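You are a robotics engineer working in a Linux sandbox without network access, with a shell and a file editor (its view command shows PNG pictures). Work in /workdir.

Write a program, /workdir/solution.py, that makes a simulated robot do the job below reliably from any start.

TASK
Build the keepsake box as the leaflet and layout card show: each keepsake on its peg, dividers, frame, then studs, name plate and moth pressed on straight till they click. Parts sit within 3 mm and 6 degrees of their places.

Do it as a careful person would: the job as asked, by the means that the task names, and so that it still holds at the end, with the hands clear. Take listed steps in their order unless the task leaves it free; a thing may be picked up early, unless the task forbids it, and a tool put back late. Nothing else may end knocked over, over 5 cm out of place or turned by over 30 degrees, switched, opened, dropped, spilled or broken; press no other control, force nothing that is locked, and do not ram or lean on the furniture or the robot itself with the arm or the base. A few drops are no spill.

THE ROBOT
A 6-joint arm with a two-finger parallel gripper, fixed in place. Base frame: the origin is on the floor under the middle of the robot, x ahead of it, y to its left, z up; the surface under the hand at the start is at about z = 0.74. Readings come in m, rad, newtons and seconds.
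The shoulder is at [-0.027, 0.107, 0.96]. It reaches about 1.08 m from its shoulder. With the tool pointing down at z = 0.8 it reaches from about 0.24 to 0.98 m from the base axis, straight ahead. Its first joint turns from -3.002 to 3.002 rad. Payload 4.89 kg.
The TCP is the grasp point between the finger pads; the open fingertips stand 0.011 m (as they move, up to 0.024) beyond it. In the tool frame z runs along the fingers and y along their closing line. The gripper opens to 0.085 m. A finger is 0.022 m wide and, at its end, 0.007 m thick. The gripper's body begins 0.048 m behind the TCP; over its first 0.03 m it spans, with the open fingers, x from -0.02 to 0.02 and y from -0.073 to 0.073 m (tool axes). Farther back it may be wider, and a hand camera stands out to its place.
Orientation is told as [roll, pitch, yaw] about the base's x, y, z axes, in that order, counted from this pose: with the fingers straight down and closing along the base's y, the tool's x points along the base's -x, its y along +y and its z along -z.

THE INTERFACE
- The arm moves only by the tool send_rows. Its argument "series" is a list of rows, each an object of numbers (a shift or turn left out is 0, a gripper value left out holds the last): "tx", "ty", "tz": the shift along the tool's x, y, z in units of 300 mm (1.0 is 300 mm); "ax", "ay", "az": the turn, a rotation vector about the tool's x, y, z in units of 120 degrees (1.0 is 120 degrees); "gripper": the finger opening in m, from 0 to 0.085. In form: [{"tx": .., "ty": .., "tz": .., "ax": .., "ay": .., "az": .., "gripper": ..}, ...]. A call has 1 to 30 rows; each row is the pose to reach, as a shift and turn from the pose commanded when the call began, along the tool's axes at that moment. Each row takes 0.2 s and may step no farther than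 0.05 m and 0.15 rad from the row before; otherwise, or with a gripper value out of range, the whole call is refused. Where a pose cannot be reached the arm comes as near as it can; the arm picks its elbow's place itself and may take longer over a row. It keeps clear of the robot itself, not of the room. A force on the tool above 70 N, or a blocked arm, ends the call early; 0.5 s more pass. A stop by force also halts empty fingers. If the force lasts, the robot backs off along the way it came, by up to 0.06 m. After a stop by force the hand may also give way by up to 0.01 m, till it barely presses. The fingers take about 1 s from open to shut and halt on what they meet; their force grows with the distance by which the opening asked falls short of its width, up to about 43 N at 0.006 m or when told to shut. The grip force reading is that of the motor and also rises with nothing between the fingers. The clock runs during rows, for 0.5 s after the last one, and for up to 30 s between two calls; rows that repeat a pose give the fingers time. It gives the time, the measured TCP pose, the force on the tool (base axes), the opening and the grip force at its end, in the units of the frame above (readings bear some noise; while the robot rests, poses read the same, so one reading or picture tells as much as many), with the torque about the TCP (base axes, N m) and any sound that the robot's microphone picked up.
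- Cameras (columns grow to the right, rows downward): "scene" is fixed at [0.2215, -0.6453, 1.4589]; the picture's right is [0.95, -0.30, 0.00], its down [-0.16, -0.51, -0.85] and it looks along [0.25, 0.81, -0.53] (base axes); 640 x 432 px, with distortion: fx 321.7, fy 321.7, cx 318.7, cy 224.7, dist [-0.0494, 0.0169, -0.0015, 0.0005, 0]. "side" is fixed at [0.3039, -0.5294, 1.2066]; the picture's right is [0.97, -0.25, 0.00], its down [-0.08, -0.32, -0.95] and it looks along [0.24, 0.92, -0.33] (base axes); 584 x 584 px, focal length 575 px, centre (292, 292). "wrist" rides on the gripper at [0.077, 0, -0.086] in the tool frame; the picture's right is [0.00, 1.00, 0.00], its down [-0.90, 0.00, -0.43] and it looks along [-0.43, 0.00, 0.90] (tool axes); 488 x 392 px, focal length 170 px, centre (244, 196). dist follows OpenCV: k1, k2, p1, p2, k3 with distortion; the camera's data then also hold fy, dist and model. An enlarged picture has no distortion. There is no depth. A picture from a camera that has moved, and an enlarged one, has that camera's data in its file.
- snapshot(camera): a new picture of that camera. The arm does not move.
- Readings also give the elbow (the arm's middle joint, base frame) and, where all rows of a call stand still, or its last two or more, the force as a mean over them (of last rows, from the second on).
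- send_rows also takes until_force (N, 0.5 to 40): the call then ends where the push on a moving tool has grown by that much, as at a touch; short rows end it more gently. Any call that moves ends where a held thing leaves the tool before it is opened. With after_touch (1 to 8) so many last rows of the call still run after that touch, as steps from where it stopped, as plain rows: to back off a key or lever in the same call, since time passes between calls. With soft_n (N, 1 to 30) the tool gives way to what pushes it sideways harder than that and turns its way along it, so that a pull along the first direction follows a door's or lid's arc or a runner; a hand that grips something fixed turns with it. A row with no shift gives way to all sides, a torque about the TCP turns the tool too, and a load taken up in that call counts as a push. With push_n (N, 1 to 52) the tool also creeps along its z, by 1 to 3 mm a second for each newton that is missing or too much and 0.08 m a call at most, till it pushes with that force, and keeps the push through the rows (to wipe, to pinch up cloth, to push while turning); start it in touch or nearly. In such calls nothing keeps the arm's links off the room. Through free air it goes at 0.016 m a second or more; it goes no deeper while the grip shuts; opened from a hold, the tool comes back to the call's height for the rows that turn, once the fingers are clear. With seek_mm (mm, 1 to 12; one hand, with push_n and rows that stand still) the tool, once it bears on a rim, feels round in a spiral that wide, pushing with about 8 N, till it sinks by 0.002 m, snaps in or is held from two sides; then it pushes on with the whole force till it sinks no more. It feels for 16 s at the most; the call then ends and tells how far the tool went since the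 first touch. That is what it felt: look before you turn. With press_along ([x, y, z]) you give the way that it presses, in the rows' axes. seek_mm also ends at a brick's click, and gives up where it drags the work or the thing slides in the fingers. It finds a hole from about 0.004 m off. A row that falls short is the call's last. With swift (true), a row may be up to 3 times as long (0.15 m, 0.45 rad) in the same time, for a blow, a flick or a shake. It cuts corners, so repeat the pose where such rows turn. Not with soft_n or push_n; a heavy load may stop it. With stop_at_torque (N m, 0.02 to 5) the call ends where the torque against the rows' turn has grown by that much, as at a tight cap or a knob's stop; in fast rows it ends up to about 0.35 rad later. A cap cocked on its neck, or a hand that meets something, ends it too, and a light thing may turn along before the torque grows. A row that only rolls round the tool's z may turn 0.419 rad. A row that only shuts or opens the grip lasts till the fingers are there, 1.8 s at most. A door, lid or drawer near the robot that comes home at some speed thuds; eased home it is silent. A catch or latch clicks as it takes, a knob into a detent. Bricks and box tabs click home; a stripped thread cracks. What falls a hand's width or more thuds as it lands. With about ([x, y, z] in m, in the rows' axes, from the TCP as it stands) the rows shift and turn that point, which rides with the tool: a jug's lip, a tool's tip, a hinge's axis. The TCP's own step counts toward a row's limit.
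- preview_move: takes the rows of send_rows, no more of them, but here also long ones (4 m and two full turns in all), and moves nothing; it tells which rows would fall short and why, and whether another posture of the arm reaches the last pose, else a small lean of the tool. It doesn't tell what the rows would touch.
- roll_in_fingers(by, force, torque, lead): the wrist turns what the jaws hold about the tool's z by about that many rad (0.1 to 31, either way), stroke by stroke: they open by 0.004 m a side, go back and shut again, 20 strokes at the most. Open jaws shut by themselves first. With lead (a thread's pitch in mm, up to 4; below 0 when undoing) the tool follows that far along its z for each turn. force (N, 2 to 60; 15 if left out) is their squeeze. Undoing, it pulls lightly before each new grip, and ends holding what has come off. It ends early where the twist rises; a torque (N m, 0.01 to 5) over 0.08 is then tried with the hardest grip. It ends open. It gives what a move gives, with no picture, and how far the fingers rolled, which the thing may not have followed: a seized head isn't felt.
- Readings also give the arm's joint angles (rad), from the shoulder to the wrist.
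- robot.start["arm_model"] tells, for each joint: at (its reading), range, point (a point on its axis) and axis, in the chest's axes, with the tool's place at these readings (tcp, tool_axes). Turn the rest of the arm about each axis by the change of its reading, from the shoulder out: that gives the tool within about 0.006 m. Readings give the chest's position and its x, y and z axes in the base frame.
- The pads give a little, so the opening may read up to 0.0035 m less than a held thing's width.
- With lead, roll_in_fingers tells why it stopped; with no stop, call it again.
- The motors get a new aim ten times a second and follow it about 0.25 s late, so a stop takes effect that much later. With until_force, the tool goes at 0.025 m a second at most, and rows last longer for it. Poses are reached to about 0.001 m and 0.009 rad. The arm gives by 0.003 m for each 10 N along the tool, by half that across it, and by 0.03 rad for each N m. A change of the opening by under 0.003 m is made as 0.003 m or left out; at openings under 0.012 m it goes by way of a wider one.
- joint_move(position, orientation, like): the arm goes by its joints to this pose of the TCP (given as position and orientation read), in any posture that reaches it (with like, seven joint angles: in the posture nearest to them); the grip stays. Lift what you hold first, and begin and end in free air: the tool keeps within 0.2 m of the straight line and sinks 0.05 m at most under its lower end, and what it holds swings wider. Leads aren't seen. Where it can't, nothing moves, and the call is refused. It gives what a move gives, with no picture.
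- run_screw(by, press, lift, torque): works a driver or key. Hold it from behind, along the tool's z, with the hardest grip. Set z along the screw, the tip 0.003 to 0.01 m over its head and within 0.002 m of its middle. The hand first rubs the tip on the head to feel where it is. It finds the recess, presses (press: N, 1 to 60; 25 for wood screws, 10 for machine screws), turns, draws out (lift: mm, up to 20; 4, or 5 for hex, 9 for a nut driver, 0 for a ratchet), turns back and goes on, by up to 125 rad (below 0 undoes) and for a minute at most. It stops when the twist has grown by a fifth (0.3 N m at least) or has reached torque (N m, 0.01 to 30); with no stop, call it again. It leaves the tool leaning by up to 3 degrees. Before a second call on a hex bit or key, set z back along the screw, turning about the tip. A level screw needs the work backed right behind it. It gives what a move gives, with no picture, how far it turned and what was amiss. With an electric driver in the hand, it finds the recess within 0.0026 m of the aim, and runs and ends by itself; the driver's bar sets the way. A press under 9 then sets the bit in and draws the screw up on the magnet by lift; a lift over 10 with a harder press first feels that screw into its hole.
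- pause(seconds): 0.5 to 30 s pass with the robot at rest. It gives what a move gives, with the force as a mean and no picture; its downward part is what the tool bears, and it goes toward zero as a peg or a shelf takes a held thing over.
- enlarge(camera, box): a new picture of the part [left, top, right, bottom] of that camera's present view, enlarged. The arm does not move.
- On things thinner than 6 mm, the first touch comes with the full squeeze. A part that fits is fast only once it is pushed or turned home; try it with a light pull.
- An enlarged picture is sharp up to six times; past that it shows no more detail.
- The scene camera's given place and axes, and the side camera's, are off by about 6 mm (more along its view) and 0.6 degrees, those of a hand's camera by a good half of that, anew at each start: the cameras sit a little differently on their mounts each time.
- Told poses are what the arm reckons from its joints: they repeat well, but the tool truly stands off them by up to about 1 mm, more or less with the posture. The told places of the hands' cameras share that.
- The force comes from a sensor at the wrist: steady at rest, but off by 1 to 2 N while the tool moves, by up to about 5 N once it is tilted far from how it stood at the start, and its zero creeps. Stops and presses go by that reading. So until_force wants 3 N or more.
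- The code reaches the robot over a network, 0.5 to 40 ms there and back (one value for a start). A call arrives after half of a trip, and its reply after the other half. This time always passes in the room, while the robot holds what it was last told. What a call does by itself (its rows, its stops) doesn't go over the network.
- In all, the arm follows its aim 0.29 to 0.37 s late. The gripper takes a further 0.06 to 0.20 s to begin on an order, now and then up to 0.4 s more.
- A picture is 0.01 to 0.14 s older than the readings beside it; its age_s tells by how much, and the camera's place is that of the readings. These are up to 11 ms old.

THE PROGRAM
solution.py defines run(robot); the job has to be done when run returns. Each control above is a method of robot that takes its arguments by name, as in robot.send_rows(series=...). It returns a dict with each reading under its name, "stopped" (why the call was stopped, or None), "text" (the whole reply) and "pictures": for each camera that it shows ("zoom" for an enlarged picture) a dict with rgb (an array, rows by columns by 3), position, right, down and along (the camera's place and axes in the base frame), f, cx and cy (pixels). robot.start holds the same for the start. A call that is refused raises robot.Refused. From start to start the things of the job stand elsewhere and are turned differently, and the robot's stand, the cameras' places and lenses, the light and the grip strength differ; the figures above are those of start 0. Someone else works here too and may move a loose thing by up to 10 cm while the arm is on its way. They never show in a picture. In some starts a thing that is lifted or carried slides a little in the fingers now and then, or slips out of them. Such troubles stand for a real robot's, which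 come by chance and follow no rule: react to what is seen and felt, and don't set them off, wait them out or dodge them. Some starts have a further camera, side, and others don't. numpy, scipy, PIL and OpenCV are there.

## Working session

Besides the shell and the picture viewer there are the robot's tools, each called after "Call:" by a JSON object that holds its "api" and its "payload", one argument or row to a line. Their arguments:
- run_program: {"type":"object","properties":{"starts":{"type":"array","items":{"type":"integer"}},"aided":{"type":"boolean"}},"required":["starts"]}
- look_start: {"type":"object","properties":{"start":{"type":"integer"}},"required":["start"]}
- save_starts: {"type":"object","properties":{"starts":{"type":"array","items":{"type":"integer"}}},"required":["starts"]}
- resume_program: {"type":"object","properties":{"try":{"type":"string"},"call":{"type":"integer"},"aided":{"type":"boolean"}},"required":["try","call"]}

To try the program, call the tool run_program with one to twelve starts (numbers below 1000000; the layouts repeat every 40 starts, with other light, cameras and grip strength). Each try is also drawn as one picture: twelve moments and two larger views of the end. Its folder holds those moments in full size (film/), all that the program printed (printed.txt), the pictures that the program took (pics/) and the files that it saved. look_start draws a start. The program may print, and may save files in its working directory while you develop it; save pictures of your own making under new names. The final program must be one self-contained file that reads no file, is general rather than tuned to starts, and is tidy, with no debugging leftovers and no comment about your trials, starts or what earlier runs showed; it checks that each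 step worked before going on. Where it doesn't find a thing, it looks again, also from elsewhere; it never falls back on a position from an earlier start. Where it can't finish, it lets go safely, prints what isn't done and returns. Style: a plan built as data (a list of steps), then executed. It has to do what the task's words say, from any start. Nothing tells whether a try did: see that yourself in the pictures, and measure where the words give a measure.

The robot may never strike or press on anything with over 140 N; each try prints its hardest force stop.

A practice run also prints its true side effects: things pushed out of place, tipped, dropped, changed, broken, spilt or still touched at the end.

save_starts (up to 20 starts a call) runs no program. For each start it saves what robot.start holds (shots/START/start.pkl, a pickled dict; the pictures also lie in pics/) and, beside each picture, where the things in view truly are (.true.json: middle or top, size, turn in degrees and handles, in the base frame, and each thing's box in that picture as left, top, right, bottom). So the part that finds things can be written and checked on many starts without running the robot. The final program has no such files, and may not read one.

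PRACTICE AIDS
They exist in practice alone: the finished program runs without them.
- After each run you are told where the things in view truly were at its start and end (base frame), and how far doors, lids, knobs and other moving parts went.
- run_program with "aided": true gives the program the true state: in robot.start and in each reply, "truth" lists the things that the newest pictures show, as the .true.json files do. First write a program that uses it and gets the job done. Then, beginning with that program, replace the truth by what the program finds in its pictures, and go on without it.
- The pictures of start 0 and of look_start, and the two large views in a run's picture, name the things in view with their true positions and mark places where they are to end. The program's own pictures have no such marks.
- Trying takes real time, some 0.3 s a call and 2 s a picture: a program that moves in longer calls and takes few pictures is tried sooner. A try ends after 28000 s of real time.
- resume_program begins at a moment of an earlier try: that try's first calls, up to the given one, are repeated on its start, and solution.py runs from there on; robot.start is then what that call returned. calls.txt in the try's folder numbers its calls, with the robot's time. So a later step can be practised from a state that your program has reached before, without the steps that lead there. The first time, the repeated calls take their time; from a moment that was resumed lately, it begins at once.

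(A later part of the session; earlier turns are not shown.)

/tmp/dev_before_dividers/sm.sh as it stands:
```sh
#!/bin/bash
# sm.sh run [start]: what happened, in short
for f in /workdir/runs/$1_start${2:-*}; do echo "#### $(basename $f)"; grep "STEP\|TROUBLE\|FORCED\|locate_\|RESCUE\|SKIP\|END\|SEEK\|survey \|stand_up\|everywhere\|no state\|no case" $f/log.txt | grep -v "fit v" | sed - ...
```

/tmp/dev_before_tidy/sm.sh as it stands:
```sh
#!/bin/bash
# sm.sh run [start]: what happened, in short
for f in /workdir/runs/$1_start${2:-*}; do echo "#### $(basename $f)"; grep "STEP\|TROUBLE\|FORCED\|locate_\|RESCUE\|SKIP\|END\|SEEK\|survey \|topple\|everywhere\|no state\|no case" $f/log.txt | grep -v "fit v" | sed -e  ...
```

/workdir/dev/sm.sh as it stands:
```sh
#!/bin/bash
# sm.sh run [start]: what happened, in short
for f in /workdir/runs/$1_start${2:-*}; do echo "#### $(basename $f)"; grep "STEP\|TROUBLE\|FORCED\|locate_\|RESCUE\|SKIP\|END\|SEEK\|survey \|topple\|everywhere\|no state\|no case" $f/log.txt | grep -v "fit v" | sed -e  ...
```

```bash
cd /workdir; bash dev/sm.sh 037 124 | sed -n '/STEP 2 /,/STEP 3 /p' | head -8; echo; bash dev/sm.sh 037 128 | sed -n '/STEP 9 /,/STEP 13 /p' | grep -v "TROUBLE.*forced" | head -36; echo; bash dev/sm.sh 037 133 | grep -B6 SKIP
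```

```text
[142] == STEP 2 bead
[159] FORCED DROP at [117. -97. 79.] tilt 0 pit -0 yaw 109
[162] !! TROUBLE in travel a move was stopped: the part slipped out (forced)
[181] locate_small v73-76 [ 1. -211. 12.] tilt 63 pit 2 yaw 2 score -3.1 cpu 3
[190] locate_small v77-80 [ 172. -207. 5.] tilt 22 pit 0 yaw 25 score -3.5 cpu 3
[199] locate_small v81-84 [ 213. -206. 4.] tilt 22 pit -1 yaw -136 score -3.5 cpu 3
[208] locate_small v85-88 [ 235. -211. 11.] tilt 72 pit -0 yaw -15 score -3.3 cpu 4
[241] survey 14 blobs 2 boards True ['frame', 'short divider', 'long divider', 'short divider', 'long divider']

[635] == STEP 9 long divider
[668] == STEP 10 long divider
[690] FORCED DROP at [262. 172. 86.] tilt 0 pit 0 yaw 0
[703] locate_big v247-250 [257. 201. 0.] tilt 88 pit 0 yaw -180 score 0.5 cpu 5
[705] grip 34.0 w 31.0 lean 0 play 14 RESCUE then 0 -> tilt 90
[727] locate_big v253-256 [428. 56. 1.] tilt 91 pit 0 yaw -150 score 0.6 cpu 4
[730] grip 8.0 w 31.0 lean 0 play 14 RESCUE then 0 -> tilt 90
[738] topple
[767] == STEP 11 short divider
[795] FORCED DROP at [-31. 0. 60.] tilt 0 pit 0 yaw 91
[807] locate_big v272-275 [-33. -1. 21.] tilt 0 pit -0 yaw 90 score 0.2 cpu 4
[816] locate_big v276-279 [-33. -1. 22.] tilt 0 pit 0 yaw 90 score 0.1 cpu 3
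[917] locate_big v299-302 [262. 137. 20.] tilt 1 pit 0 yaw -179 score 0.6 cpu 4
[1009] locate_big v318-321 [263. 137. 20.] tilt 0 pit 0 yaw -180 score 0.6 cpu 5
[1098] locate_big v337-340 [262. 137. 20.] tilt 0 pit 0 yaw 180 score 0.6 cpu 4
[1112] FORCED DROP at [219. 116. 84.] tilt 0 pit -0 yaw -167
[1125] locate_big v344-347 [204. 128. 11.] tilt 90 pit -5 yaw -168 score 0.6 cpu 4
[1134] locate_big v348-351 [204. 128. 11.] tilt 87 pit -6 yaw -168 score 0.5 cpu 4
[1137] grip 0.6 w 31.0 lean 6 play 14 RESCUE then 0 -> tilt 90
[1144] topple
[1233] locate_big v368-371 [380. -14. 14.] tilt 1 pit 0 yaw 75 score 0.5 cpu 4
[1313] locate_big v387-390 [381. -14. 14.] tilt 0 pit -0 yaw 75 score 0.6 cpu 4
[1400] locate_big v406-409 [380. -14. 15.] tilt 0 pit 0 yaw 75 score 0.7 cpu 4
[1486] locate_big v425-428 [380. -14. 15.] tilt 1 pit 0 yaw 75 score 0.6 cpu 4
[1573] locate_big v444-447 [379. -15. 15.] tilt 1 pit 0 yaw 75 score 0.6 cpu 3
[1661] locate_big v463-466 [380. -16. 15.] tilt 2 pit 0 yaw 74 score 0.6 cpu 4
[1750] locate_big v482-485 [381. -17. 15.] tilt 1 pit 0 yaw 74 score 0.5 cpu 4
[1836] locate_big v501-504 [382. -17. 15.] tilt 1 pit 0 yaw 74 score 0.6 cpu 3
[1905] SKIP it does not go into its grooves
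[1915] == STEP 12 short divider
[1958] survey 10 blobs 2 boards True ['frame']
[1969] search_everywhere
[1977] locate_big v548-551 [380. -19. 15.] tilt 0 pit 0 yaw 73 score 0.6 cpu 2
[1986] locate_big v552-555 [381. -18. 15.] tilt 0 pit 0 yaw 73 score 0.6 cpu 3
[2010] == STEP 13 frame

[836] == STEP 14 stud
[872] == STEP 15 stud
[890] FORCED DROP at [103. 106. 85.] tilt 0 pit -0 yaw 135
[893] !! TROUBLE in travel a move was stopped: the part slipped out (forced)
[913] locate_small v297-300 [103. 106. 6.] tilt 4 pit -0 yaw 46 score 0.6 cpu 6
[915] NO GRIP -> RESCUE by shove
[915] SKIP there is no room to grip it
```

```bash
cd /workdir && ls dev && wc -l dev/p*.py && cat dev/p8_build.py
```

```text
a_grasp.py
a_ident.py
a_model.py
a_model2.py
a_rack.py
a_survey.py
a_sv.py
base0.py
build.sh
fin.py
g1.py
g2.py
g3.py
g4.py
g5.py
g6.py
lg.sh
lib.py
mont.py
p1_core.py
p2_box.py
p3_table.py
p4_kinds.py
p5_bench.py
p6_look.py
p6_search.py
p7_handle.py
p8_build.py
rs.py
shim.py
show.py
sm.sh
t_1.py
t_2.py
t_3.py
t_4.py
t_drop.py
t_goon.py
t_look.py
t_survey.py
t_x.py
v.py
v0.py
x0.npy
x1.npy
   442 dev/p1_core.py
   242 dev/p2_box.py
   127 dev/p3_table.py
   235 dev/p4_kinds.py
   116 dev/p5_bench.py
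   223 dev/p6_look.py
   278 dev/p6_search.py
   301 dev/p7_handle.py
   253 dev/p8_build.py
  2217 total
# ---------------------------------------------------------------- building

TRIES = 14


class Builder(Handler):
    """Carries out the steps of the plan."""

    clicks_before = 0

    def do(self, step):
        """Tries the step till it has worked."""
        self.record_box()
        self.astray, self.missed, self.clicks_before, trouble = None, [], self.hand.clicks, None
        for _ in range(TRIES):
            try:
                if trouble:
                    self.free_hand()
                    trouble = None
                part = self.attempt(step)
                if part:
                    return self.bench.built.append(part)
            except Trouble as new:
                trouble = new
                print("%s: %s" % (step.kind.name, trouble))
        raise Stuck(str(trouble or "it could not be set upright"))

    def attempt(self, step):
        """One try at the step. Gives the part once it is fitted; None if it could only be moved."""
        seat = self.bench.box @ step.seat
        seats = step.kind.poses_like(seat)
        part = self.find(step.kind)
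        self.astray = part.middle
        if part.sits_at(seat):
            self.bench.loose.remove(part)
            part.pose = flat((*part.pose.p[:2], seat.p[2]), part.pose.yaw)
        else:
            grip, seat = self.choose_grip(part, self.grips_for(part), seats)
            if grip is None:
                return self.shove(part)
            self.pick(part, grip)
            if grip.topples and abs(self.hand.gap - grip.width) < 1.5:
                self.topple()
                seat = self.regrip(seats)
            if seat is None:
                return self.set_aside()
            part = step.place(self, seat)
        if step.press:
            self.press_home(part)
        return part

    def free_hand(self):
        """After a trouble: lifts the hand clear and puts down what it still holds."""
        hand, bench = self.hand, self.bench
        if self.held and not hand.holding:
            self.astray, self.held = self.carried().middle, None
        bench.loose = [part for part in bench.loose
                       if self.astray is None or apart(part.middle, self.astray) > 5 or self.held]
        hand.ease()
        hand.move(within_reach(hand.aim.at_height(max(hand.aim.p[2] + 20, bench.z + 120))), step=15)
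        if self.held:
            put_down = self.set_aside if self.held.kind in SMALL_KINDS or self.grip.down is not None else self.put_back
            put_down()

    def give_up(self):
        """Lets go of whatever is held as safely as it can, and takes the hand away."""
        hand = self.hand
        if self.held:
            with suppress(Exception):
                self.free_hand()
        if self.held:
            with suppress(Trouble):
                hand.feel(hand.aim.at_height(self.bench.z), 4)
                self.let_go()
        with suppress(Trouble):
            hand.move(within_reach(hand.aim.at_height(max(hand.aim.p[2], TABLE + 250))))

    def check_hold(self):
        """Measures how far the held part has slid down in the fingers."""
        part = self.carried()
        view = self.eye.close(np.r_[part.corners(6), part.corners(6) - 12 * Z])
        seeds = [part.pose + -slid * Z for slid in range(0, 17, 2)]
        pose, share = best_fit([view], part.kind.shape, seeds, FREE[[2]], (1.0, 0.7))
        slid = part.pose.p[2] - pose.p[2] if share > 0.2 else 0.0
        if abs(slid) > 1.5:
            self.held.pose = self.hand.pose.inv() @ pose
        if slid > 6:
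            raise Trouble("it slid in the fingers")

    def aim_at_tip(self, seat, shape, height):
        """Brings the held part over a peg or pin, as the camera sees that. Gives the seat as measured."""
        tool = (seat + (height + 24) * Z) @ self.held.pose.inv()
        travel = self.travel_round if self.held.kind in CAPS else self.travel
        travel(tool + tool.R @ (4 - self.held.corners()[:, 0].max(), 0, 0))
        self.check_hold()
        tip = seat + height * Z
        view = self.eye.near(tip.p, 14)
        view.cover(self.carried().corners())
        found, share = best_fit([view], shape, around(tip, 1.5), SLIDE, (1.5, 0.8, 0.5))
        if share > 0.4 and apart(found.p, tip.p) < 3.5:
            seat += found.p - tip.p
        self.hand.settle((seat + (height + 10) * Z) @ self.held.pose.inv())
        return seat

    def lower(self, seat, force):
        """Lowers the held part toward the seat till it bears on something. Gives its height over the seat."""
        self.hand.feel((seat + -4 * Z) @ self.held.pose.inv(), force)
        return self.carried().pose.p[2] - seat.p[2]

    def thread_on(self, seat, shape, height):
        """Puts the hole of the held part on a peg or pin, feeling for it if need be. Gives the seat as measured."""
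        seat = self.aim_at_tip(seat, shape, height)
        if self.lower(seat, 5) > height - 3:
            self.hand.seek()
            pose = self.carried().pose
            if pose.p[2] - seat.p[2] > height - 3:
                raise Trouble("it does not go on")
            self.held.pose = self.hand.pose.inv() @ Pose((*seat.p[:2], pose.p[2]), pose.R)
        return seat

    def confirm(self, kind, seat, proud=0.0):
        """Looks whether a part of this kind sits at the seat, or up to `proud` over it, and gives it."""
        for height in sorted({0.0, proud}):
            pose, share = self.measure(Part(kind, seat + height * Z))
            part = Part(kind, pose.at_height(seat.p[2]))
            if share >= 0.3 and part.sits_at(seat):
                return part
        raise Trouble("it is not seen in its place")

    def set_on_peg(self, seat):
        """Puts the held keepsake down over its peg."""
        kind = self.held.kind
        seat = self.thread_on(seat, PEG, PEG_TOP - FLOOR)
        if self.carried().pose.p[2] - seat.p[2] > 1.5:
            self.lower(seat, 12)
        self.let_go()
        return self.confirm(kind, seat)

    def rest_on_rim(self, seat):
        """Levels the held divider on the rim beside its grooves, and measures it and the box
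        there. Gives the seat as measured."""
        hand, bench, held = self.hand, self.bench, self.held
        rest = seat @ Pose((0, 9, RIM - FLOOR))
        self.travel((rest + 18 * Z) @ held.pose.inv())
        if self.lower(rest + -3 * Z, 8) < -2:
            raise Trouble("it does not span the box")
        pose = self.carried().pose
        part = Part(held.kind, flat((*pose.p[:2], rest.p[2]), pose.yaw))
        view = self.eye.close(bench.box @ BOX_CORNERS)
        view.cover(part.corners(1.5))
        box, share = fit([view], BOX_RIM, bench.box, STAY_LEVEL, (3, 1.5, 1.0))
        if share > 0.5:
            box = box.at_height(bench.z)
            seat, bench.box = box @ bench.box.inv() @ seat, box
        along = part.pose.R[:, 0] * np.sign(part.pose.R[:, 0] @ hand.pose.R[:, 0])
        end = part.pose.p + held.kind.blocks[0].half[0] * along
        view = self.eye.close(end + np.array(list(product((-9, 9), (-9, 9), (0, 31)))))
        outline = Body(held.kind.shape.pieces, pitch=0.3)
        pose, share = fit([view], outline, part.pose, SLIDE, (3, 1.5, 0.7))
        held.pose = hand.pose.inv() @ (pose if share > 0.5 else part.pose)
        return seat

    def slide_into_grooves(self, seat):
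        """Lowers the held divider into its grooves; it is in once it has gone down to the floor."""
        hand, held = self.hand, self.held
        for along, across in ((0, 0), (0, 0), (0.7, 0), (-0.7, 0), (0, 0.6), (0, -0.6)):
            seat = self.rest_on_rim(seat)
            target = seat @ Pose((along, across, 0))
            hand.move(hand.aim + 5 * Z)
            hand.settle((target + (RIM - FLOOR + 4) * Z) @ held.pose.inv())
            if self.lower(target, 8) < 2:
                self.let_go()
                return Part(held.kind, seat)
            hand.move((target + (RIM + 22) * Z) @ held.pose.inv(), step=10)
        raise Trouble("it does not go into its grooves")

    def lay_on_pins(self, seat):
        """Measures the frame in the fingers and lowers it over the six pins."""
        hand, held = self.hand, self.held
        for _ in range(3):
            self.travel((seat + (PIN_TOP - RIM + 14) * Z) @ held.pose.inv())
            part = self.carried()
            pose, share = fit([self.eye.close(part.corners(10))], FRAME.shape, part.pose, FREE, (6, 3, 1.5, 0.8))
            if share > 0.4:
                held.pose = hand.pose.inv() @ pose
            hand.settle((seat + (PIN_TOP - RIM + 6) * Z) @ held.pose.inv())
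            if self.lower(seat, 10) < 5:
                self.let_go()
                return self.confirm(FRAME, seat)
        raise Trouble("it does not go down over the pins")

    def set_on_pin(self, seat):
        """Leaves the held stud, name plate or moth sitting on its pin."""
        kind = self.held.kind
        seat = self.thread_on(seat, PIN, PIN_TOP - FRAME_TOP)
        self.let_go()
        return self.confirm(kind, seat, proud=4.0)

    def press_home(self, part):
        """Presses a cap that sits on its pin straight down with the shut fingertips, till it clicks."""
        hand = self.hand
        top = Pose(part.pose.p + (part.kind.height + tip_length(0)) * Z, tool_axes(hand.aim.yaw + np.pi))
        for _ in range(3):
            if hand.clicks == self.clicks_before:
                self.travel(top + 30 * Z)
                hand.grip(0)
                hand.move(top + 12 * Z)
                hand.feel(top + -3 * Z, 4)
                while hand.clicks == self.clicks_before and hand.force[2] < 52 and hand.aim.p[2] > top.p[2] - 36:
                    hand.move(hand.aim + -4 * Z)
                hand.move(top + 25 * Z, step=10)
        if hand.clicks == self.clicks_before:
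            raise Trouble("it does not click")


@dataclass
class Step:
    """Take a part of this kind and place it at this seat, which is given in the box's axes."""
    kind: Kind
    seat: Pose
    place: callable
    press: bool = False


CARD = {51: (REEL, THIMBLE, BEAD), 0: (PAWN, FLOWER, BELL), -51: (ACORN, PULL, BOBBIN)}
PLAN = [
    *(Step(kind, flat((x, y, FLOOR)), Builder.set_on_peg)
      for y, row in CARD.items() for x, kind in zip((-64, 0, 64), row)),
    *(Step(LONG, flat((0, y, FLOOR)), Builder.slide_into_grooves) for y in (25.5, -25.5)),
    *(Step(SHORT, flat((x, 0, FLOOR), np.pi / 2), Builder.slide_into_grooves) for x in (-32, 32)),
    Step(FRAME, flat((0, 0, RIM)), Builder.lay_on_pins),
    *(Step(STUD, flat((x, y, FRAME_TOP)), Builder.set_on_pin, press=True) for y in (80, -80) for x in (-100, 100)),
    Step(PLATE, flat((0, -80, FRAME_TOP)), Builder.set_on_pin, press=True),
    Step(MOTH, flat((0, 80, FRAME_TOP)), Builder.set_on_pin, press=True),
]


def run(robot):
    builder, left = Builder(robot), list(PLAN)
    try:
        builder.get_bearings()
        builder.survey()
        while left:
            builder.do(left[0])
            left.pop(0)
        builder.record_box()
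        print("The keepsake box is built.")
    except Exception as reason:
        builder.give_up()
        names = ", ".join(step.kind.name for step in left)
        print("Stopped, as %s. Not done: %s." % (reason, names or "taking the hand away"))
```

```bash
cd /workdir && cat dev/p7_handle.py
```

```text
# ---------------------------------------------------------------- taking and putting down

LEANS = np.array([0, 15, -15, 30, -30, 40, -40, 48, -48, -55, -60]) * DEG


def crowding(room):
    return 1.5 * max(0.0, 6 - room)


def bite(points, shift, depth):
    """How the pads meet a part given by points in the tool's axes, if their middle line is at x = shift
    and their tips at z = depth. Gives the y of the middle between them, their gap and a cost; None for a poor hold."""
    inside = np.minimum(11 - np.abs(points[:, 0] - shift), depth - points[:, 2])
    points, inside = points[inside > -0.7], inside[inside > -0.7]
    if len(points) == 0:
        return None
    faces = points[:, 1].min(), points[:, 1].max()
    touching = [np.abs(points[:, 1] - face) < 0.5 for face in faces]
    hold = min(inside[t].max() for t in touching)
    skew = np.linalg.norm(np.subtract(*(points[t].mean(0) for t in touching))[::2])
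    if hold < 1.5 or skew > 14 or np.ptp(faces) < 8:
        return None
    return np.mean(faces), np.ptp(faces), 2 * max(0.0, 5 - hold) + skew


def righting_grips(part, table):
    """Grips of a small part that lies anyhow, each with the lean that puts it down most nearly upright."""
    kind, up = part.kind, part.pose.R[:, 2]
    across = bearing(np.cross(up, Z)) if np.sin(part.pose.tilt) > 0.2 else part.pose.yaw
    for yaw, lean in product(across + np.arange(24) * 15 * DEG, LEANS):
        axes = tool_axes(yaw, lean)
        points = (part.pose @ kind.shape.skin - part.middle) @ axes
        tilts = [np.arccos(np.clip(tool_axes(0, then)[2] @ axes.T @ up, -1, 1)) / DEG for then in LEANS]
        best = np.argmin(np.maximum(tilts, 6) / 4 + np.abs(LEANS))
        down = tool_axes(0, LEANS[best])
        base = max(tilts[best], 6) / 4 + abs(lean) + abs(LEANS[best])
        underside, then_underside = max((points @ axes[2]).min(), table - part.middle[2]), (points @ down[2]).min()
        for shift, depth in product(range(-12, 13, 3), range(-4, 15, 2)):
            tips = np.array([(shift - 11, 0, depth), (shift + 11, 0, depth)])
            found = (tips @ axes[2]).min() > underside + 0.5 and bite(points, shift, depth)
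            if found:
                middle, width, cost = found
                cost += base + 0.7 * max(0.0, then_underside - (tips @ down[2]).min()) + abs(shift) / 8
                pose = part.pose.inv() @ Pose(part.middle + axes @ (shift, middle, depth - tip_length(width)), axes)
                spare = 2 * np.abs(points[:, 1] - middle).max() - width
                for play in (12, 5):
                    yield Grip(pose, width, spare + play, cost + (12 - play) / 3, exact=False, down=down)


def divider_grips(part, table):
    """Grips of a divider that lies or leans anyhow: across its faces, or across its long edges."""
    along, _, up = part.pose.R.T
    plumb = unit(along[2] * along - Z)
    section = np.array(list(product((0,), (-1.5, 1.5), np.linspace(-15.5, 15.5, 32)))) @ part.pose.R.T
    for side, way in product(np.r_[wrap(part.roll, np.pi / 2), np.arange(-30, 31, 10) * DEG], (along, -along)):
        ahead = turn(side * along) @ plumb
        axes = np.array([way, np.cross(ahead, way), ahead]).T
        _, ys, zs = (section @ axes).T
        skew, on_edges = abs(wrap(part.roll - side, np.pi / 2)) / DEG, abs(up @ ahead) < 0.7
        if skew > (25 if on_edges else 42):
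            continue
        depths = ([(zs.max() + beyond, cost) for beyond, cost in ((4.5, 0), (2.5, 2), (-1.3, 8))] if on_edges else
                  [(zs.min() + within, cost) for within, cost in ((20, 0), (14, 2), (9, 4))])
        for shift, (depth, cost), play in product((0, -5, 5, -18, 18, -32, 32, -48, 48, -64, 64), depths, (14, 7)):
            between = ys[zs < depth + 1]
            width = np.ptp(ys) if on_edges else 3.0
            tips = part.middle + shift * along + axes @ (0, (between.min() + between.max()) / 2, depth)
            topples = on_edges and skew < 3 and abs(shift) <= 5
            cost += 20 * (not topples) + skew / 5 + abs(side) * 7 + abs(shift) / 8 + (14 - play) / 3
            pose = part.pose.inv() @ Pose(tips - tip_length(width) * ahead, axes)
            down = DOWN if on_edges or up[2] > 0 else tool_axes(0, side=25 * DEG)
            reach = 0.0 if not on_edges or depth > zs.max() else 6.0 if tips[2] < table + 2 else 2.5
            yield Grip(pose, width, np.ptp(between) - width + play, cost, exact=False, down=down, reach=reach,
                       topples=topples)


class Handler(Finder):
    """Takes parts up and puts them down. `held` is the part in the fingers, in the tool's axes;
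    `missed` lists the tool poses at which a grip has failed."""

    def __init__(self, robot):
        super().__init__(robot)
        self.grip = self.taken_at = None
        self.missed = []

    def grips_for(self, part):
        standing = abs(part.pose.p[2] - self.bench.z) < 0.1 and part.pose.tilt < 0.01
        if part.kind in SMALL_KINDS and not standing:
            return righting_grips(part, self.bench.z)
        if part.kind in DIVIDERS:
            return part.kind.grips * int(part.pose.tilt < 10 * DEG) + list(divider_grips(part, self.bench.z))
        return part.kind.grips

    def best_seat(self, kind, grip, seats, blocks):
        """Of these seats, the one that is easiest with this grip, and its cost. A stud had better
        come to its pin from outside the box."""
        def awkwardness(seat):
            tool = seat @ grip.pose
            from_inside = 1 + tool.R[:, 0] @ level(bearing(seat.p - self.bench.box.p))
            return abs(posture(tool)[2]) / 2 + from_inside * (kind is STUD)

        best, least = None, np.inf
        for seat in sorted(seats, key=awkwardness):
            cost = awkwardness(seat)
            if cost < least:
                room = self.bench.room(seat @ grip.pose, grip.release, blocks)
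                if room > 0.5 and cost + crowding(room) < least:
                    best, least = seat, cost + crowding(room)
        return best, least

    def choose_grip(self, part, grips, seats):
        """The best grip of the part, and the seat to take it to; no seat if the grip is only
        good for moving the part to an easier place, and no grip if there is no room for any."""
        blocks = self.bench.blocks(without=part)
        best, least = (None, None), np.inf
        for grip in sorted(grips, key=lambda grip: grip.cost):
            tool = grip.tool(part.pose)
            cost = grip.cost + abs(posture(tool)[2]) / 2 + 10 * (not grip.exact)
            cost += 6 * sum(apart(tool.p, old.p) < 8 and abs(tool.R[:, 1] @ old.R[:, 1]) > 0.97 for old in self.missed)
            if cost >= least:
                continue
            room = self.bench.room(tool, grip.width + grip.play, blocks)
            if room < 1 or cost + crowding(room) >= least:
                continue
            stages = [(12, grip.play), (25, grip.play)] + [(0, 4)] * (part.kind in DIVIDERS)
            room = min(room, *(self.bench.room(tool + up * grip.way_up(part.pose), grip.width + play, blocks)
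                               for up, play in stages))
            seat, seating = self.best_seat(part.kind, grip, seats, blocks) if grip.exact else (None, 0.0)
            cost += crowding(room) + min(seating, 20)
            if room > 0.5 and cost < least and (seat or not grip.exact or part.kind in SMALL_KINDS):
                best, least = (grip, seat), cost
        return best

    def measure(self, part):
        """Looks at the part where it is thought to be. Gives its pose and the share that fits."""
        view = self.eye.close(part.corners(9))
        shape, freedom = part.kind.shape, part.kind.freedom
        found = fit([view], shape, part.pose, freedom, (4, 2, 1, 0.7))
        if part.kind in SMALL_KINDS:
            found = max(found, fine_fit(view, shape, part.pose, freedom), key=lambda found: found[1])
        elif found[1] < 0.4 or part.pose.tilt > 10 * DEG:
            found = fit([view], part.kind.plain_shape, part.pose, freedom, (4, 2, 1, 0.7))
        return found

    def pick(self, part, grip):
        """Checks from just above that the part is still there, feels its way down, and takes it."""
        hand, usual = self.hand, grip.down is None
        opening, up = grip.width + grip.play, grip.way_up(part.pose)
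        lowest = (grip.tool(part.pose) @ hand_points(round(opening)))[:, 2].min()
        rise = (max(self.bench.z + TALLEST + 12, part.corners()[:, 2].max() + 10) - lowest) * up
        self.travel(within_reach(grip.tool(part.pose) + rise), opening)
        pose, share = self.measure(part)
        if share < (0.35 if usual else 0.25) or apart(pose.p, part.pose.p) > 4:
            raise Trouble("it is no longer where it was seen")
        part.pose = pose if usual else part.pose
        tool = grip.tool(part.pose)
        hand.settle(within_reach(tool + rise))
        if hand.feel(tool + -grip.reach * up, 5) and hand.pose.p[2] > tool.p[2] + 1.5:
            self.missed.append(tool)
            raise Trouble("the fingers met something on the way down")
        self.close_on(part, grip)

    def close_on(self, part, grip):
        """Shuts the fingers on the part between them, and lifts it a little."""
        hand, kind, usual = self.hand, part.kind, grip.down is None
        if usual:
            pose, share = self.measure(part)
            if share < 0.25 or apart(pose.p, part.pose.p) > 3:
                raise Trouble("it is not between the fingers")
        hand.grip(0)
        if not hand.holding or abs(hand.gap - grip.width) > (1.3 + 0.03 * grip.width if usual else 6):
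            gap = hand.gap
            self.missed.append(hand.pose)
            hand.grip(grip.width + grip.play)
            raise Trouble("what the fingers closed on is %.0f mm wide" % gap)
        self.bench.loose.remove(part)
        self.grip, self.held, self.taken_at = grip, Part(kind, grip.pose.inv()), hand.pose
        if usual and kind in SMALL_KINDS:
            shift = grip.pose.inv() @ (part.pose.inv() @ pose.p) - self.held.pose.p
            standing = (hand.pose @ (self.held.pose + shift * X)).at_height(part.pose.p[2])
            self.held.pose = hand.pose.inv() @ self.measure(Part(kind, standing))[0]
        hand.move(hand.aim + 20 * (self.carried().pose.R[:, 2] if grip.rock else grip.way_up(part.pose)), step=10)

    def shove(self, part):
        """Moves a part that cannot be gripped toward more room with the shut fingertips: from behind
        if they fit there, else by rolling it under them."""
        hand, bench, points = self.hand, self.bench, part.points()
        blocks, skin = bench.blocks(without=part), part.pose @ part.kind.shape.skin
        beside = [b for b in blocks if b.corners()[:, 2].max() > points[:, 2].min() + 3]
        core = part.middle + 0.6 * (skin[::40] - part.middle)
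        ring = part.middle + np.array([r * level(a) for r in (20, 30) for a in np.arange(16) * np.pi / 8])
        least, shifts = min(clearance(core, beside), 4) - 0.5, []
        for way, length in product(bench.box.yaw + np.arange(24) * 15 * DEG, (15, 30)):
            if all(clearance(core + t * length * level(way), beside) > least for t in np.linspace(0.2, 1, 5)):
                openness = np.min([b.distance(ring + length * level(way)) for b in beside], 0).clip(0, 8).mean()
                shifts.append((-openness, way, length))
        for (_, way, length), depth, (yaw, half), aside in product(
                sorted(shifts), (12, 8, 5, 0), ((0, 11), (90, 9), (-90, 9), (180, 11)), (0, -4, 4)):
            height = points[:, 2].max() - depth
            rear = ((part.middle - skin[skin[:, 2] > height - 1]) @ level(way)).max()
            behind = rear + half + 1 if depth else (rear + 4) * (part.kind in SMALL_KINDS)
            tool = flat((*part.middle[:2], height), way) @ Pose((-behind, aside, tip_length(0)), tool_axes(yaw * DEG))
            stroke = (length if depth else 1.5 * length) * level(way) - 4 * (depth == 0) * Z
            if all(bench.room(tool + t * stroke, 0, blocks, 0.5) >= 0.5 for t in (0, 0.5, 1)):
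                self.travel(tool + 45 * Z)
                hand.grip(0)
                hand.settle(tool + 30 * Z)
                hand.feel(tool + -4 * (depth == 0) * Z, 4)
                hand.feel(hand.aim + stroke, 10)
                hand.move(hand.aim + 50 * Z, step=10)
                return bench.loose.remove(part)
        raise Stuck("there is no room to grip it")

    def carried(self):
        """The held part in the base frame."""
        return Part(self.held.kind, self.hand.pose @ self.held.pose)

    def let_go(self):
        """Opens the fingers a little and lifts them clear."""
        hand = self.hand
        hand.ease()
        self.astray = self.carried().middle
        hand.grip(self.grip.release)
        self.held = None
        hand.move(within_reach(hand.aim + 45 * Z), step=15)

    def put_back(self):
        """Puts the held part down where it was taken from."""
        self.travel(self.taken_at + 55 * Z)
        self.hand.settle(self.taken_at + 25 * Z)
        self.hand.feel(self.taken_at + -2 * Z, 10)
        self.let_go()

    def free_place(self):
        """A tool pose that rests the held part, or the fingertips, on a free bit of table."""
        bench, held, grip = self.bench, self.held, self.grip
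        axes = grip.pose.R if grip.down is None else grip.down
        outline = np.vstack([b.skin(10) for b in held.blocks()])
        lowest = (np.vstack([held.points(), hand_points(round(grip.release))]) @ axes[2]).min()
        blocks = bench.blocks()
        for margin in (45, 28, 16):
            for point in bench.free_spots(self.hand.pose.p, margin)[:120]:
                turns = [turn(yaw * DEG * Z) @ axes for yaw in range(0, 360, 15)]
                tools = [Pose(point - R @ held.middle * (1, 1, 0) + (0.2 - lowest) * Z, R) for R in turns]
                for tool in sorted(tools, key=lambda tool: abs(posture(tool)[2])):
                    if (bench.is_free(tool @ outline, blocks, margin - 12) and reachable(tool + 60 * Z)
                            and bench.room(tool, grip.release, blocks) >= 6):
                        return tool
        raise Trouble("there is no free place on the table")

    def touch_down(self, tool):
        self.travel(tool + (TALLEST + 12) * Z)
        self.hand.feel(tool + -3 * Z, 4)
        if self.hand.pose.p[2] > tool.p[2] + 14:
            raise Trouble("something is in the way on the table")

    def set_aside(self):
        """Puts the held part down on a free bit of table, as nearly upright as the grip allows."""
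        self.touch_down(self.free_place())
        self.let_go()

    def topple(self):
        """Turns a grip on a divider's edges into one on its faces, and stands it on the table. The tool
        tips up past level, so that the divider topples onto the lower finger."""
        hand, held = self.hand, self.held
        place = self.free_place()
        outward = bearing(place.p - SHOULDER)
        top_side = np.sign(held.pose.R[1, 2])
        high = Pose(place.p, tool_axes(outward - top_side * np.pi / 2)).at_height(self.bench.z + 330)
        self.travel(high)
        hand.move(Pose(high.p, turn(-110 * DEG * level(outward + np.pi / 2)) @ high.R), step=25)
        hand.grip(37)
        hand.grip(37)
        hand.grip(0)
        if abs(hand.gap - 3) > 1.5:
            raise Trouble("it did not topple onto the finger")
        self.grip = Grip(Pose(R=DOWN), 3, down=DOWN)
        held.pose = Pose((held.middle[0], 0, tip_length(3) - 2), DOWN)
        hand.move(high, step=25)
        self.touch_down(place)

    def regrip(self, seats):
        """Slides the fingers along a divider that stands between them, to a grip that is fit for building.
        Gives the seat for that grip."""
        hand, pose = self.hand, self.carried().pose
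        part = Part(self.held.kind, flat((*pose.p[:2], self.bench.z), pose.yaw))
        grips = [g for g in part.kind.grips if np.allclose(g.pose.R, self.grip.pose.R) and not g.rock]
        grip, seat = self.choose_grip(part, grips, seats)
        if grip is None:
            return None
        hand.ease()
        hand.grip(12)
        self.held, self.astray = None, part.middle
        self.bench.loose.append(part)
        hand.move(grip.tool(part.pose), step=8)
        part.pose = part.pose @ Pose((part.pose.inv() @ self.measure(part)[0].p) * X)
        hand.move(grip.tool(part.pose), step=8)
        self.close_on(part, grip)
        return seat
```

```bash
cd /workdir && cat dev/p6_search.py
```

```text
# ---------------------------------------------------------------- finding a part that has gone astray

HOLE = Wire([(2.9 * level(a), 2.9 * level(a + np.pi / 6), -level(a + np.pi / 12)) for a in np.arange(12) * np.pi / 6],
            key=(1, 1, 1))


def changes(before, after, table_tone):
    """The middles of the small patches in which something has appeared since the earlier record."""
    sheet = before.sheet
    (old, seen), (new, shown) = sheet.draw(before.view), sheet.draw(after.view)
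    _, stands_out = against_table(new, shown, table_tone, sheet.cell)
    old, new, shown = tones(old), tones(new), shown & seen
    new -= np.median((new - old)[shown], axis=0)
    differs = np.linalg.norm(np.maximum(0, np.maximum(new - cv2.dilate(old, disc(1)), cv2.erode(old, disc(1)) - new))
                             / (0.14, 0.07, 0.05), axis=2)
    mask = cv2.morphologyEx((shown & stands_out & (differs > 1)).astype(np.uint8), cv2.MORPH_OPEN, disc(1))
    count, labels, stats, _ = cv2.connectedComponentsWithStats(cv2.morphologyEx(mask, cv2.MORPH_CLOSE, disc(3)))
    middles = []
    for i in range(1, count):
        if 50 < stats[i, cv2.CC_STAT_AREA] < 3000:
            rows, columns = np.nonzero(labels == i)
            middles.append(np.average(sheet.point(columns, rows), 0, np.minimum(differs[rows, columns], 4) ** 2))
    return middles


def edge_maps(view, reach):
    """For eight directions, one under the other: how clear an edge lies across it within reach of each pixel."""
    gx, gy = (cv2.Sobel(view.smooth, -1, *order) / 8 for order in ((1, 0), (0, 1)))
    angles = np.arange(8) * np.pi / 8
    slopes = np.array([np.linalg.norm(gx * np.cos(a) + gy * np.sin(a), axis=2) for a in angles], np.float32)
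    clear = np.maximum(slopes - 1.5 * np.roll(slopes, 4, 0), 0)
    maps = [cv2.dilate(c / (c + 3), disc(reach)) * view.open for c in clear]
    return np.vstack([cv2.GaussianBlur(image, (0, 0), reach / 2) for image in maps])


def comb(views, kind, middles):
    """Tries a small part in every attitude with its middle at each of these points. Gives the
    poses whose outlines meet the most edges."""
    centre = middles.mean(0)
    rolls = np.arange(0, 181 if kind.is_round or kind is PLATE else 360, 22.5)
    pitches = (0,) if kind.is_round else (0, -18, 18) if kind is PLATE else (0, -35, 35)
    yaws = range(0, 180, 10) if kind is PLATE else range(0, 360, 20)
    attitudes = [(roll, pitch, yaw) for roll, pitch, yaw in product(rolls, pitches, yaws)
                 if not (kind.is_round and roll % 180 == 0 and yaw > 40)]
    outline = Body(kind.shape.pieces, pitch=2.0)
    seen = [(view, edge_maps(view, 1.2 * view.scale(centre)), view.project(middles),
             np.array([view.scale(p) for p in middles]) / view.scale(centre)) for view in views]
    found = []
    for R in Rotation.from_euler("xyz", attitudes, degrees=True).as_matrix():
        pose, score = Pose(centre - R @ kind.middle, R), 0
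        for view, maps, places, sizes in seen:
            points, normals = outline.outline(view, pose)
            offsets = view.project(pose @ points) - view.project(centre)
            uv = np.clip(places[:, None] + sizes[:, None, None] * offsets, 0, PICTURE - 1).astype(np.float32)
            uv[..., 1] += np.round(np.arctan2(normals[:, 1], normals[:, 0]) * 8 / np.pi) % 8 * PICTURE[1]
            score = score + cv2.remap(maps, uv, None, cv2.INTER_NEAREST).mean(1)
        found.append((score.max(), pose + (middles[score.argmax()] - centre)))
    return [pose for _, pose in sorted(found, key=lambda f: -f[0])[:24]]


def marks(views, part):
    """How far the hole underneath, and any lettering on top, are seen where they should be."""
    total = 0.0
    facing = [(part.pose.R[:, 2] @ unit(view.pose.p - part.middle), view) for view in views]
    below = [view for towards, view in facing if towards < -0.3]
    if below:
        total += fit(below, HOLE, part.pose, FREE[:3], (1.0, 0.6))[1] - 0.45
    above = [view for towards, view in facing if towards > 0.3]
    if above and part.kind is PLATE:
        total += 2 * (max(lettering_score(view, part.pose) for view in above) - 0.45)
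    return total


def off_colour(views, part, table_tone):
    """By how much the hue within a small part's outline is farther from its own than light can explain."""
    patches = [view.smooth[cv2.erode(part.kind.shape.mask(view, part.pose), disc(2)) * view.open > 0] for view in views]
    hues = [tones(patch[::5]).mean(0)[1:] - table_tone[1:] for patch in patches if len(patch)]
    if not hues:
        return 1.0
    return max(0.0, np.linalg.norm((np.median(hues, axis=0) - HUES[part.kind]) / (0.25, 0.16)) - 1.15)


def locate_small(views, kind, middles, bench):
    """The likeliest pose of a small part whose middle is at one of these points, and the share that fits."""
    found = []
    for start in comb(views, kind, middles):
        pose, share = fit(views, kind.shape, start, FREE, (2.5, 1.5, 1.0, 0.7))
        part = Part(kind, pose)
        flips = [np.pi * axis for axis in (X, Y, Z)] if kind is PLATE else [np.pi * X] * (kind is STUD)
        for way in [part] + [part.turned(flip) for flip in flips]:
            if way is not part and kind is STUD:
                way.pose, share = fit(views, kind.shape, way.pose, FREE, (2.5, 1.0, 0.7))
            doubt = 0.03 * np.clip(bench.afloat(way.points()) - 0.8, 0, 8) + off_colour(views, way, bench.table_tone)
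            found.append((share + 0.25 * marks(views, way) - doubt, way))
    score, part = max(found, key=lambda f: f[0])
    return part, score


def hue_map(view, kind, bench):
    """1 where the view shows the hue of a big part that nothing known explains, below 0 where it shows another."""
    warmth, green = np.moveaxis(tones(view.smooth)[..., 1:] - bench.table_tone[1:], -1, 0)
    like = (warmth < -0.08) & (green > 0.12) if kind is FRAME else (warmth > 0.24) & (green < -0.005)
    known = [b for part in bench.built + bench.loose for b in part.blocks()] + bench.rack_blocks()
    explained = Body([Block(b.pose, b.half + 1.0).corners() for b in known]).mask(view, Pose())
    table = bench.sheet.seen_from(view, bench.top) > Body([b.corners() for b in bench.boards]).mask(view, Pose())
    return (np.where(like, table * (1.0 - 0.9 * explained), -0.7) * view.open).astype(np.float32)


def locate_big(views, kind, point, bench):
    """The likeliest pose of a divider or the frame near the point, and the share that fits. Many poses
    are tried against the hues in the views; the best of them are laid on the edges."""
    if kind is FRAME:
        points = Wire(rectangle(105, 85, 6) + rectangle(95, 75, 6), pitch=22).points
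        normal, spread, steps = Z, (0.3, 0.3), (0.06, 0.06, 0.1)
    else:
        half = kind.blocks[0].half[0]
        points = np.array(list(product(np.linspace(4 - half, half - 4, 16), (0,), (-12, -4, 4, 12))))
        normal, spread, steps = Y, (np.pi / 2, 0.25), (0.3, 0.06, 0.1)
    maps = [cv2.GaussianBlur(hue_map(view, kind, bench), (0, 0), 2.5 * view.scale(point)) for view in views]

    def score(trials):
        axes = Rotation.from_euler("xyz", trials[:, 3:]).as_matrix()
        placed = trials[:, None, :3] + points @ axes.transpose(0, 2, 1)
        total = -0.1 * np.maximum(np.abs(placed[..., 2].min(1) - bench.z - 30) - 30, 0)
        for view, image in zip(views, maps):
            sight = view.pose.p - trials[:, :3]
            area = (np.abs((axes @ normal * unit(sight)).sum(1)) + 0.1) * 300 ** 2 / (sight ** 2).sum(1)
            total += area * view.sample(view.project(placed), image).mean(1)
        return total

    random, found = np.random.default_rng(0), []
    middle, extent = np.r_[point[:2], bench.z + 35, 0, 0, 0], (120, 120, 35, *spread, np.pi / 2)
    shape = kind.shape if kind is FRAME else kind.plain_shape
    for _ in range(4):
        trials = middle + random.uniform(-1, 1, (24000, 6)) * extent
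        for size in 0.75 ** np.arange(12):
            best = trials[np.argsort(-score(trials))[:60]]
            trials = np.r_[best, best.repeat(40, 0) + size * random.normal(size=(2400, 6)) * (14, 14, 10, *steps)]
        R = Rotation.from_euler("xyz", best[0, 3:]).as_matrix()
        starts = [Pose(best[0, :3] - R @ kind.middle + k * Z, R) for k in (0, -3, 3)]
        pose, share = best_fit(views, shape, starts, FREE, (4, 2.5, 1.5, 0.8))
        placed = pose @ (points + kind.middle)
        hues = [view.sample(view.project(placed), image).mean() for view, image in zip(views, maps)]
        afloat = bench.afloat(pose @ np.vstack([b.skin(4) for b in kind.blocks]))
        found.append((share + 1.5 * min(0.0, np.median(hues) - 0.25) - 0.03 * max(0.0, afloat - 3), Part(kind, pose)))
    score, part = max(found, key=lambda f: f[0])
    if kind in DIVIDERS:
        part = max(part, part.turned(np.pi * X), key=lambda way: slot_contrast(views, way))
    return part, score


def slot_contrast(views, part):
    """How plainly a divider's two slots show where they should be."""
    offset, heights = (32.2, (19, 29)) if part.kind is LONG else (25.5, (2, 12))
    spots = np.array(list(product((-offset, offset), (0,), np.linspace(*heights, 5))))
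    total = 0.0
    for view in views:
        if abs(part.pose.R[:, 1] @ unit(view.pose.p - part.middle)) > 0.4:
            line = [tones(view.sample(view.project(part.pose @ (spots + d * X)))) for d in range(-7, 8)]
            total += np.linalg.norm(np.array(line[5:10]) - (line[0] + line[-1]) / 2, axis=2).mean(1).max()
    return total + 0.05 * part.pose.R[2, 2]


def evened(part, bench):
    """The part with its pose made exact, if it is seen to stand or lie about level."""
    kind = part.kind
    if kind in REVERSIBLE and part.pose.tilt > np.pi / 2:
        part = part.turned(np.pi * X)
    if kind not in DIVIDERS:
        stands = abs(part.pose.p[2] - bench.z) < 2 and part.pose.tilt < (3 if kind is FRAME else 14) * DEG
        return Part(kind, flat((*part.middle[:2], bench.z), part.pose.yaw)) if stands else part
    if part.middle[2] < bench.z + 4.5:
        on_its_face = Pose(R=turn(np.sign(part.roll) * np.pi / 2 * X)) @ Pose(-kind.middle)
        return Part(kind, flat((*part.middle[:2], bench.z + 1.5), part.pose.yaw) @ on_its_face)
    off = wrap(part.roll, np.pi / 2)
    if abs(off) < 8 * DEG:
        part = part.turned(-off * X)
    if abs(part.pose.R[2, 1]) > 0.999:
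        slab, blocks = part.blocks()[0], bench.known_blocks()
        core = Block(slab.pose, slab.half - (2, 0, 2)).skin(2)
        lifts = [up for up in np.arange(-3, 3, 0.25) if clearance(core + up * Z, blocks, 1) >= 0]
        part.pose += (lifts[0] if lifts and lifts[0] > -3 else 0) * Z
    return part


class Finder(Scout):
    """Finds loose parts. `astray` is where the part in work was last had, if it has got away."""

    def __init__(self, robot):
        super().__init__(robot)
        self.astray = None

    def find(self, kind):
        """A loose part of this kind, newly measured."""
        usual = self.search_table if kind in SMALL_KINDS else self.search_frame if kind is FRAME else self.search_rack
        if self.astray is not None:
            part = self.search_near(kind, self.astray, 130)
            if part:
                return part
            self.look_round(np.r_[self.astray[:2], self.bench.z])
        part = usual(kind)
        if not part:
            self.survey()
            for blob in self.bench.blobs:
                blob.is_not.clear()
            part = usual(kind) or self.search_everywhere(kind)
        if not part:
            raise Stuck("it was not found")
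        return part

    def search_near(self, kind, point, radius):
        """Examines what has newly come to lie within about this distance of the point."""
        if kind not in SMALL_KINDS:
            return self.examine_big(kind, point) or self.examine_big(kind, self.bench.box.p)
        leads, box = [], self.bench.box
        for before in [self.box_record] + self.tile_records:
            sheet = before.sheet
            beyond = np.abs(sheet.pose.inv() @ point)[:2] - np.array(sheet.size) / 2 + 30
            if np.linalg.norm(np.maximum(beyond, 0)) < radius:
                after = self.record(sheet.pose.p - 10 * Z, sheet.size)
                for middle in changes(before, after, self.bench.table_tone):
                    in_box = (np.abs(box.inv() @ middle)[:2] < np.array(BOX_PATCH) / 2 - 15).all()
                    if in_box == (before is self.box_record) and all(apart(middle, other) > 12 for other, _ in leads):
                        leads.append((middle, after.view.pose.p))
        return self.follow(kind, sorted(leads, key=lambda lead: apart(lead[0], point))[:5])

    def follow(self, kind, leads):
        """Examines the leads till one is plainly the part; else it takes the likeliest, if that will do."""
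        best, most = None, 0.45
        for lead, camera in leads:
            part, score = self.examine_small(kind, lead, camera)
            if score > most:
                best, most = part, score
            if most > 0.58:
                break
        return best and self.take_note(best)

    def search_everywhere(self, kind):
        """Searches the box and the whole table for a part that may lie anyhow."""
        bench = self.bench
        if kind in SMALL_KINDS:
            leads = [(blob.pose.p, blob.pose.p + HIGH * Z) for blob in sorted(bench.blobs, key=kind.unlikeness)[:6]]
            return self.search_near(kind, bench.box.p, 2000) or self.follow(kind, leads)
        places = [pose.p for pose in (bench.rack, bench.box) if pose] + [bench.box @ (x, y, 0) for x, y in TILES]
        return next(filter(None, (self.examine_big(kind, place) for place in places)), None)

    def examine_small(self, kind, lead, camera):
        """Looks from all sides for a small part on the line from the camera through the lead."""
        bench = self.bench
        line = lead + (np.arange(4, 80, 2)[:, None] + bench.z - lead[2]) * (camera - lead) / (camera - lead)[2]
        middles = (line[:, None] + np.array(list(product(range(-12, 13, 2), range(-12, 13, 2), (0,))))).reshape(-1, 3)
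        gaps = np.min([middles[:, 2] - bench.z] + [b.distance(middles) for b in bench.known_blocks()], 0)
        middles = middles[(gaps > 1) & (gaps < 17)]
        if len(middles) == 0:
            return None, 0.0
        return locate_small(self.look_all_round(np.median(middles, 0) - 10 * Z, 190, 48), kind, middles, bench)

    def examine_big(self, kind, point):
        """Looks from all sides for a divider or the frame; again from over it, if it is seen off to one side."""
        for _ in range(2):
            point = np.r_[point[:2], self.bench.z + 55]
            views = self.look_all_round(point, 270, 180)
            part, score = locate_big(views, kind, point, self.bench)
            if score < 0.25 or apart(part.middle, point) < 50:
                break
            point = part.middle
        return self.take_note(part) if score > 0.4 and len(views) > 1 else None

    def take_note(self, part):
        """Lists a part that was found astray, and renews what is known of its neighbours."""
        bench = self.bench
        part = evened(part, bench)
        bench.loose.append(part)
        bench.blobs = [blob for blob in bench.blobs if blob.block().distance(part.middle) > 0]
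        self.look_round(np.r_[part.middle[:2], bench.z])
        return part
```

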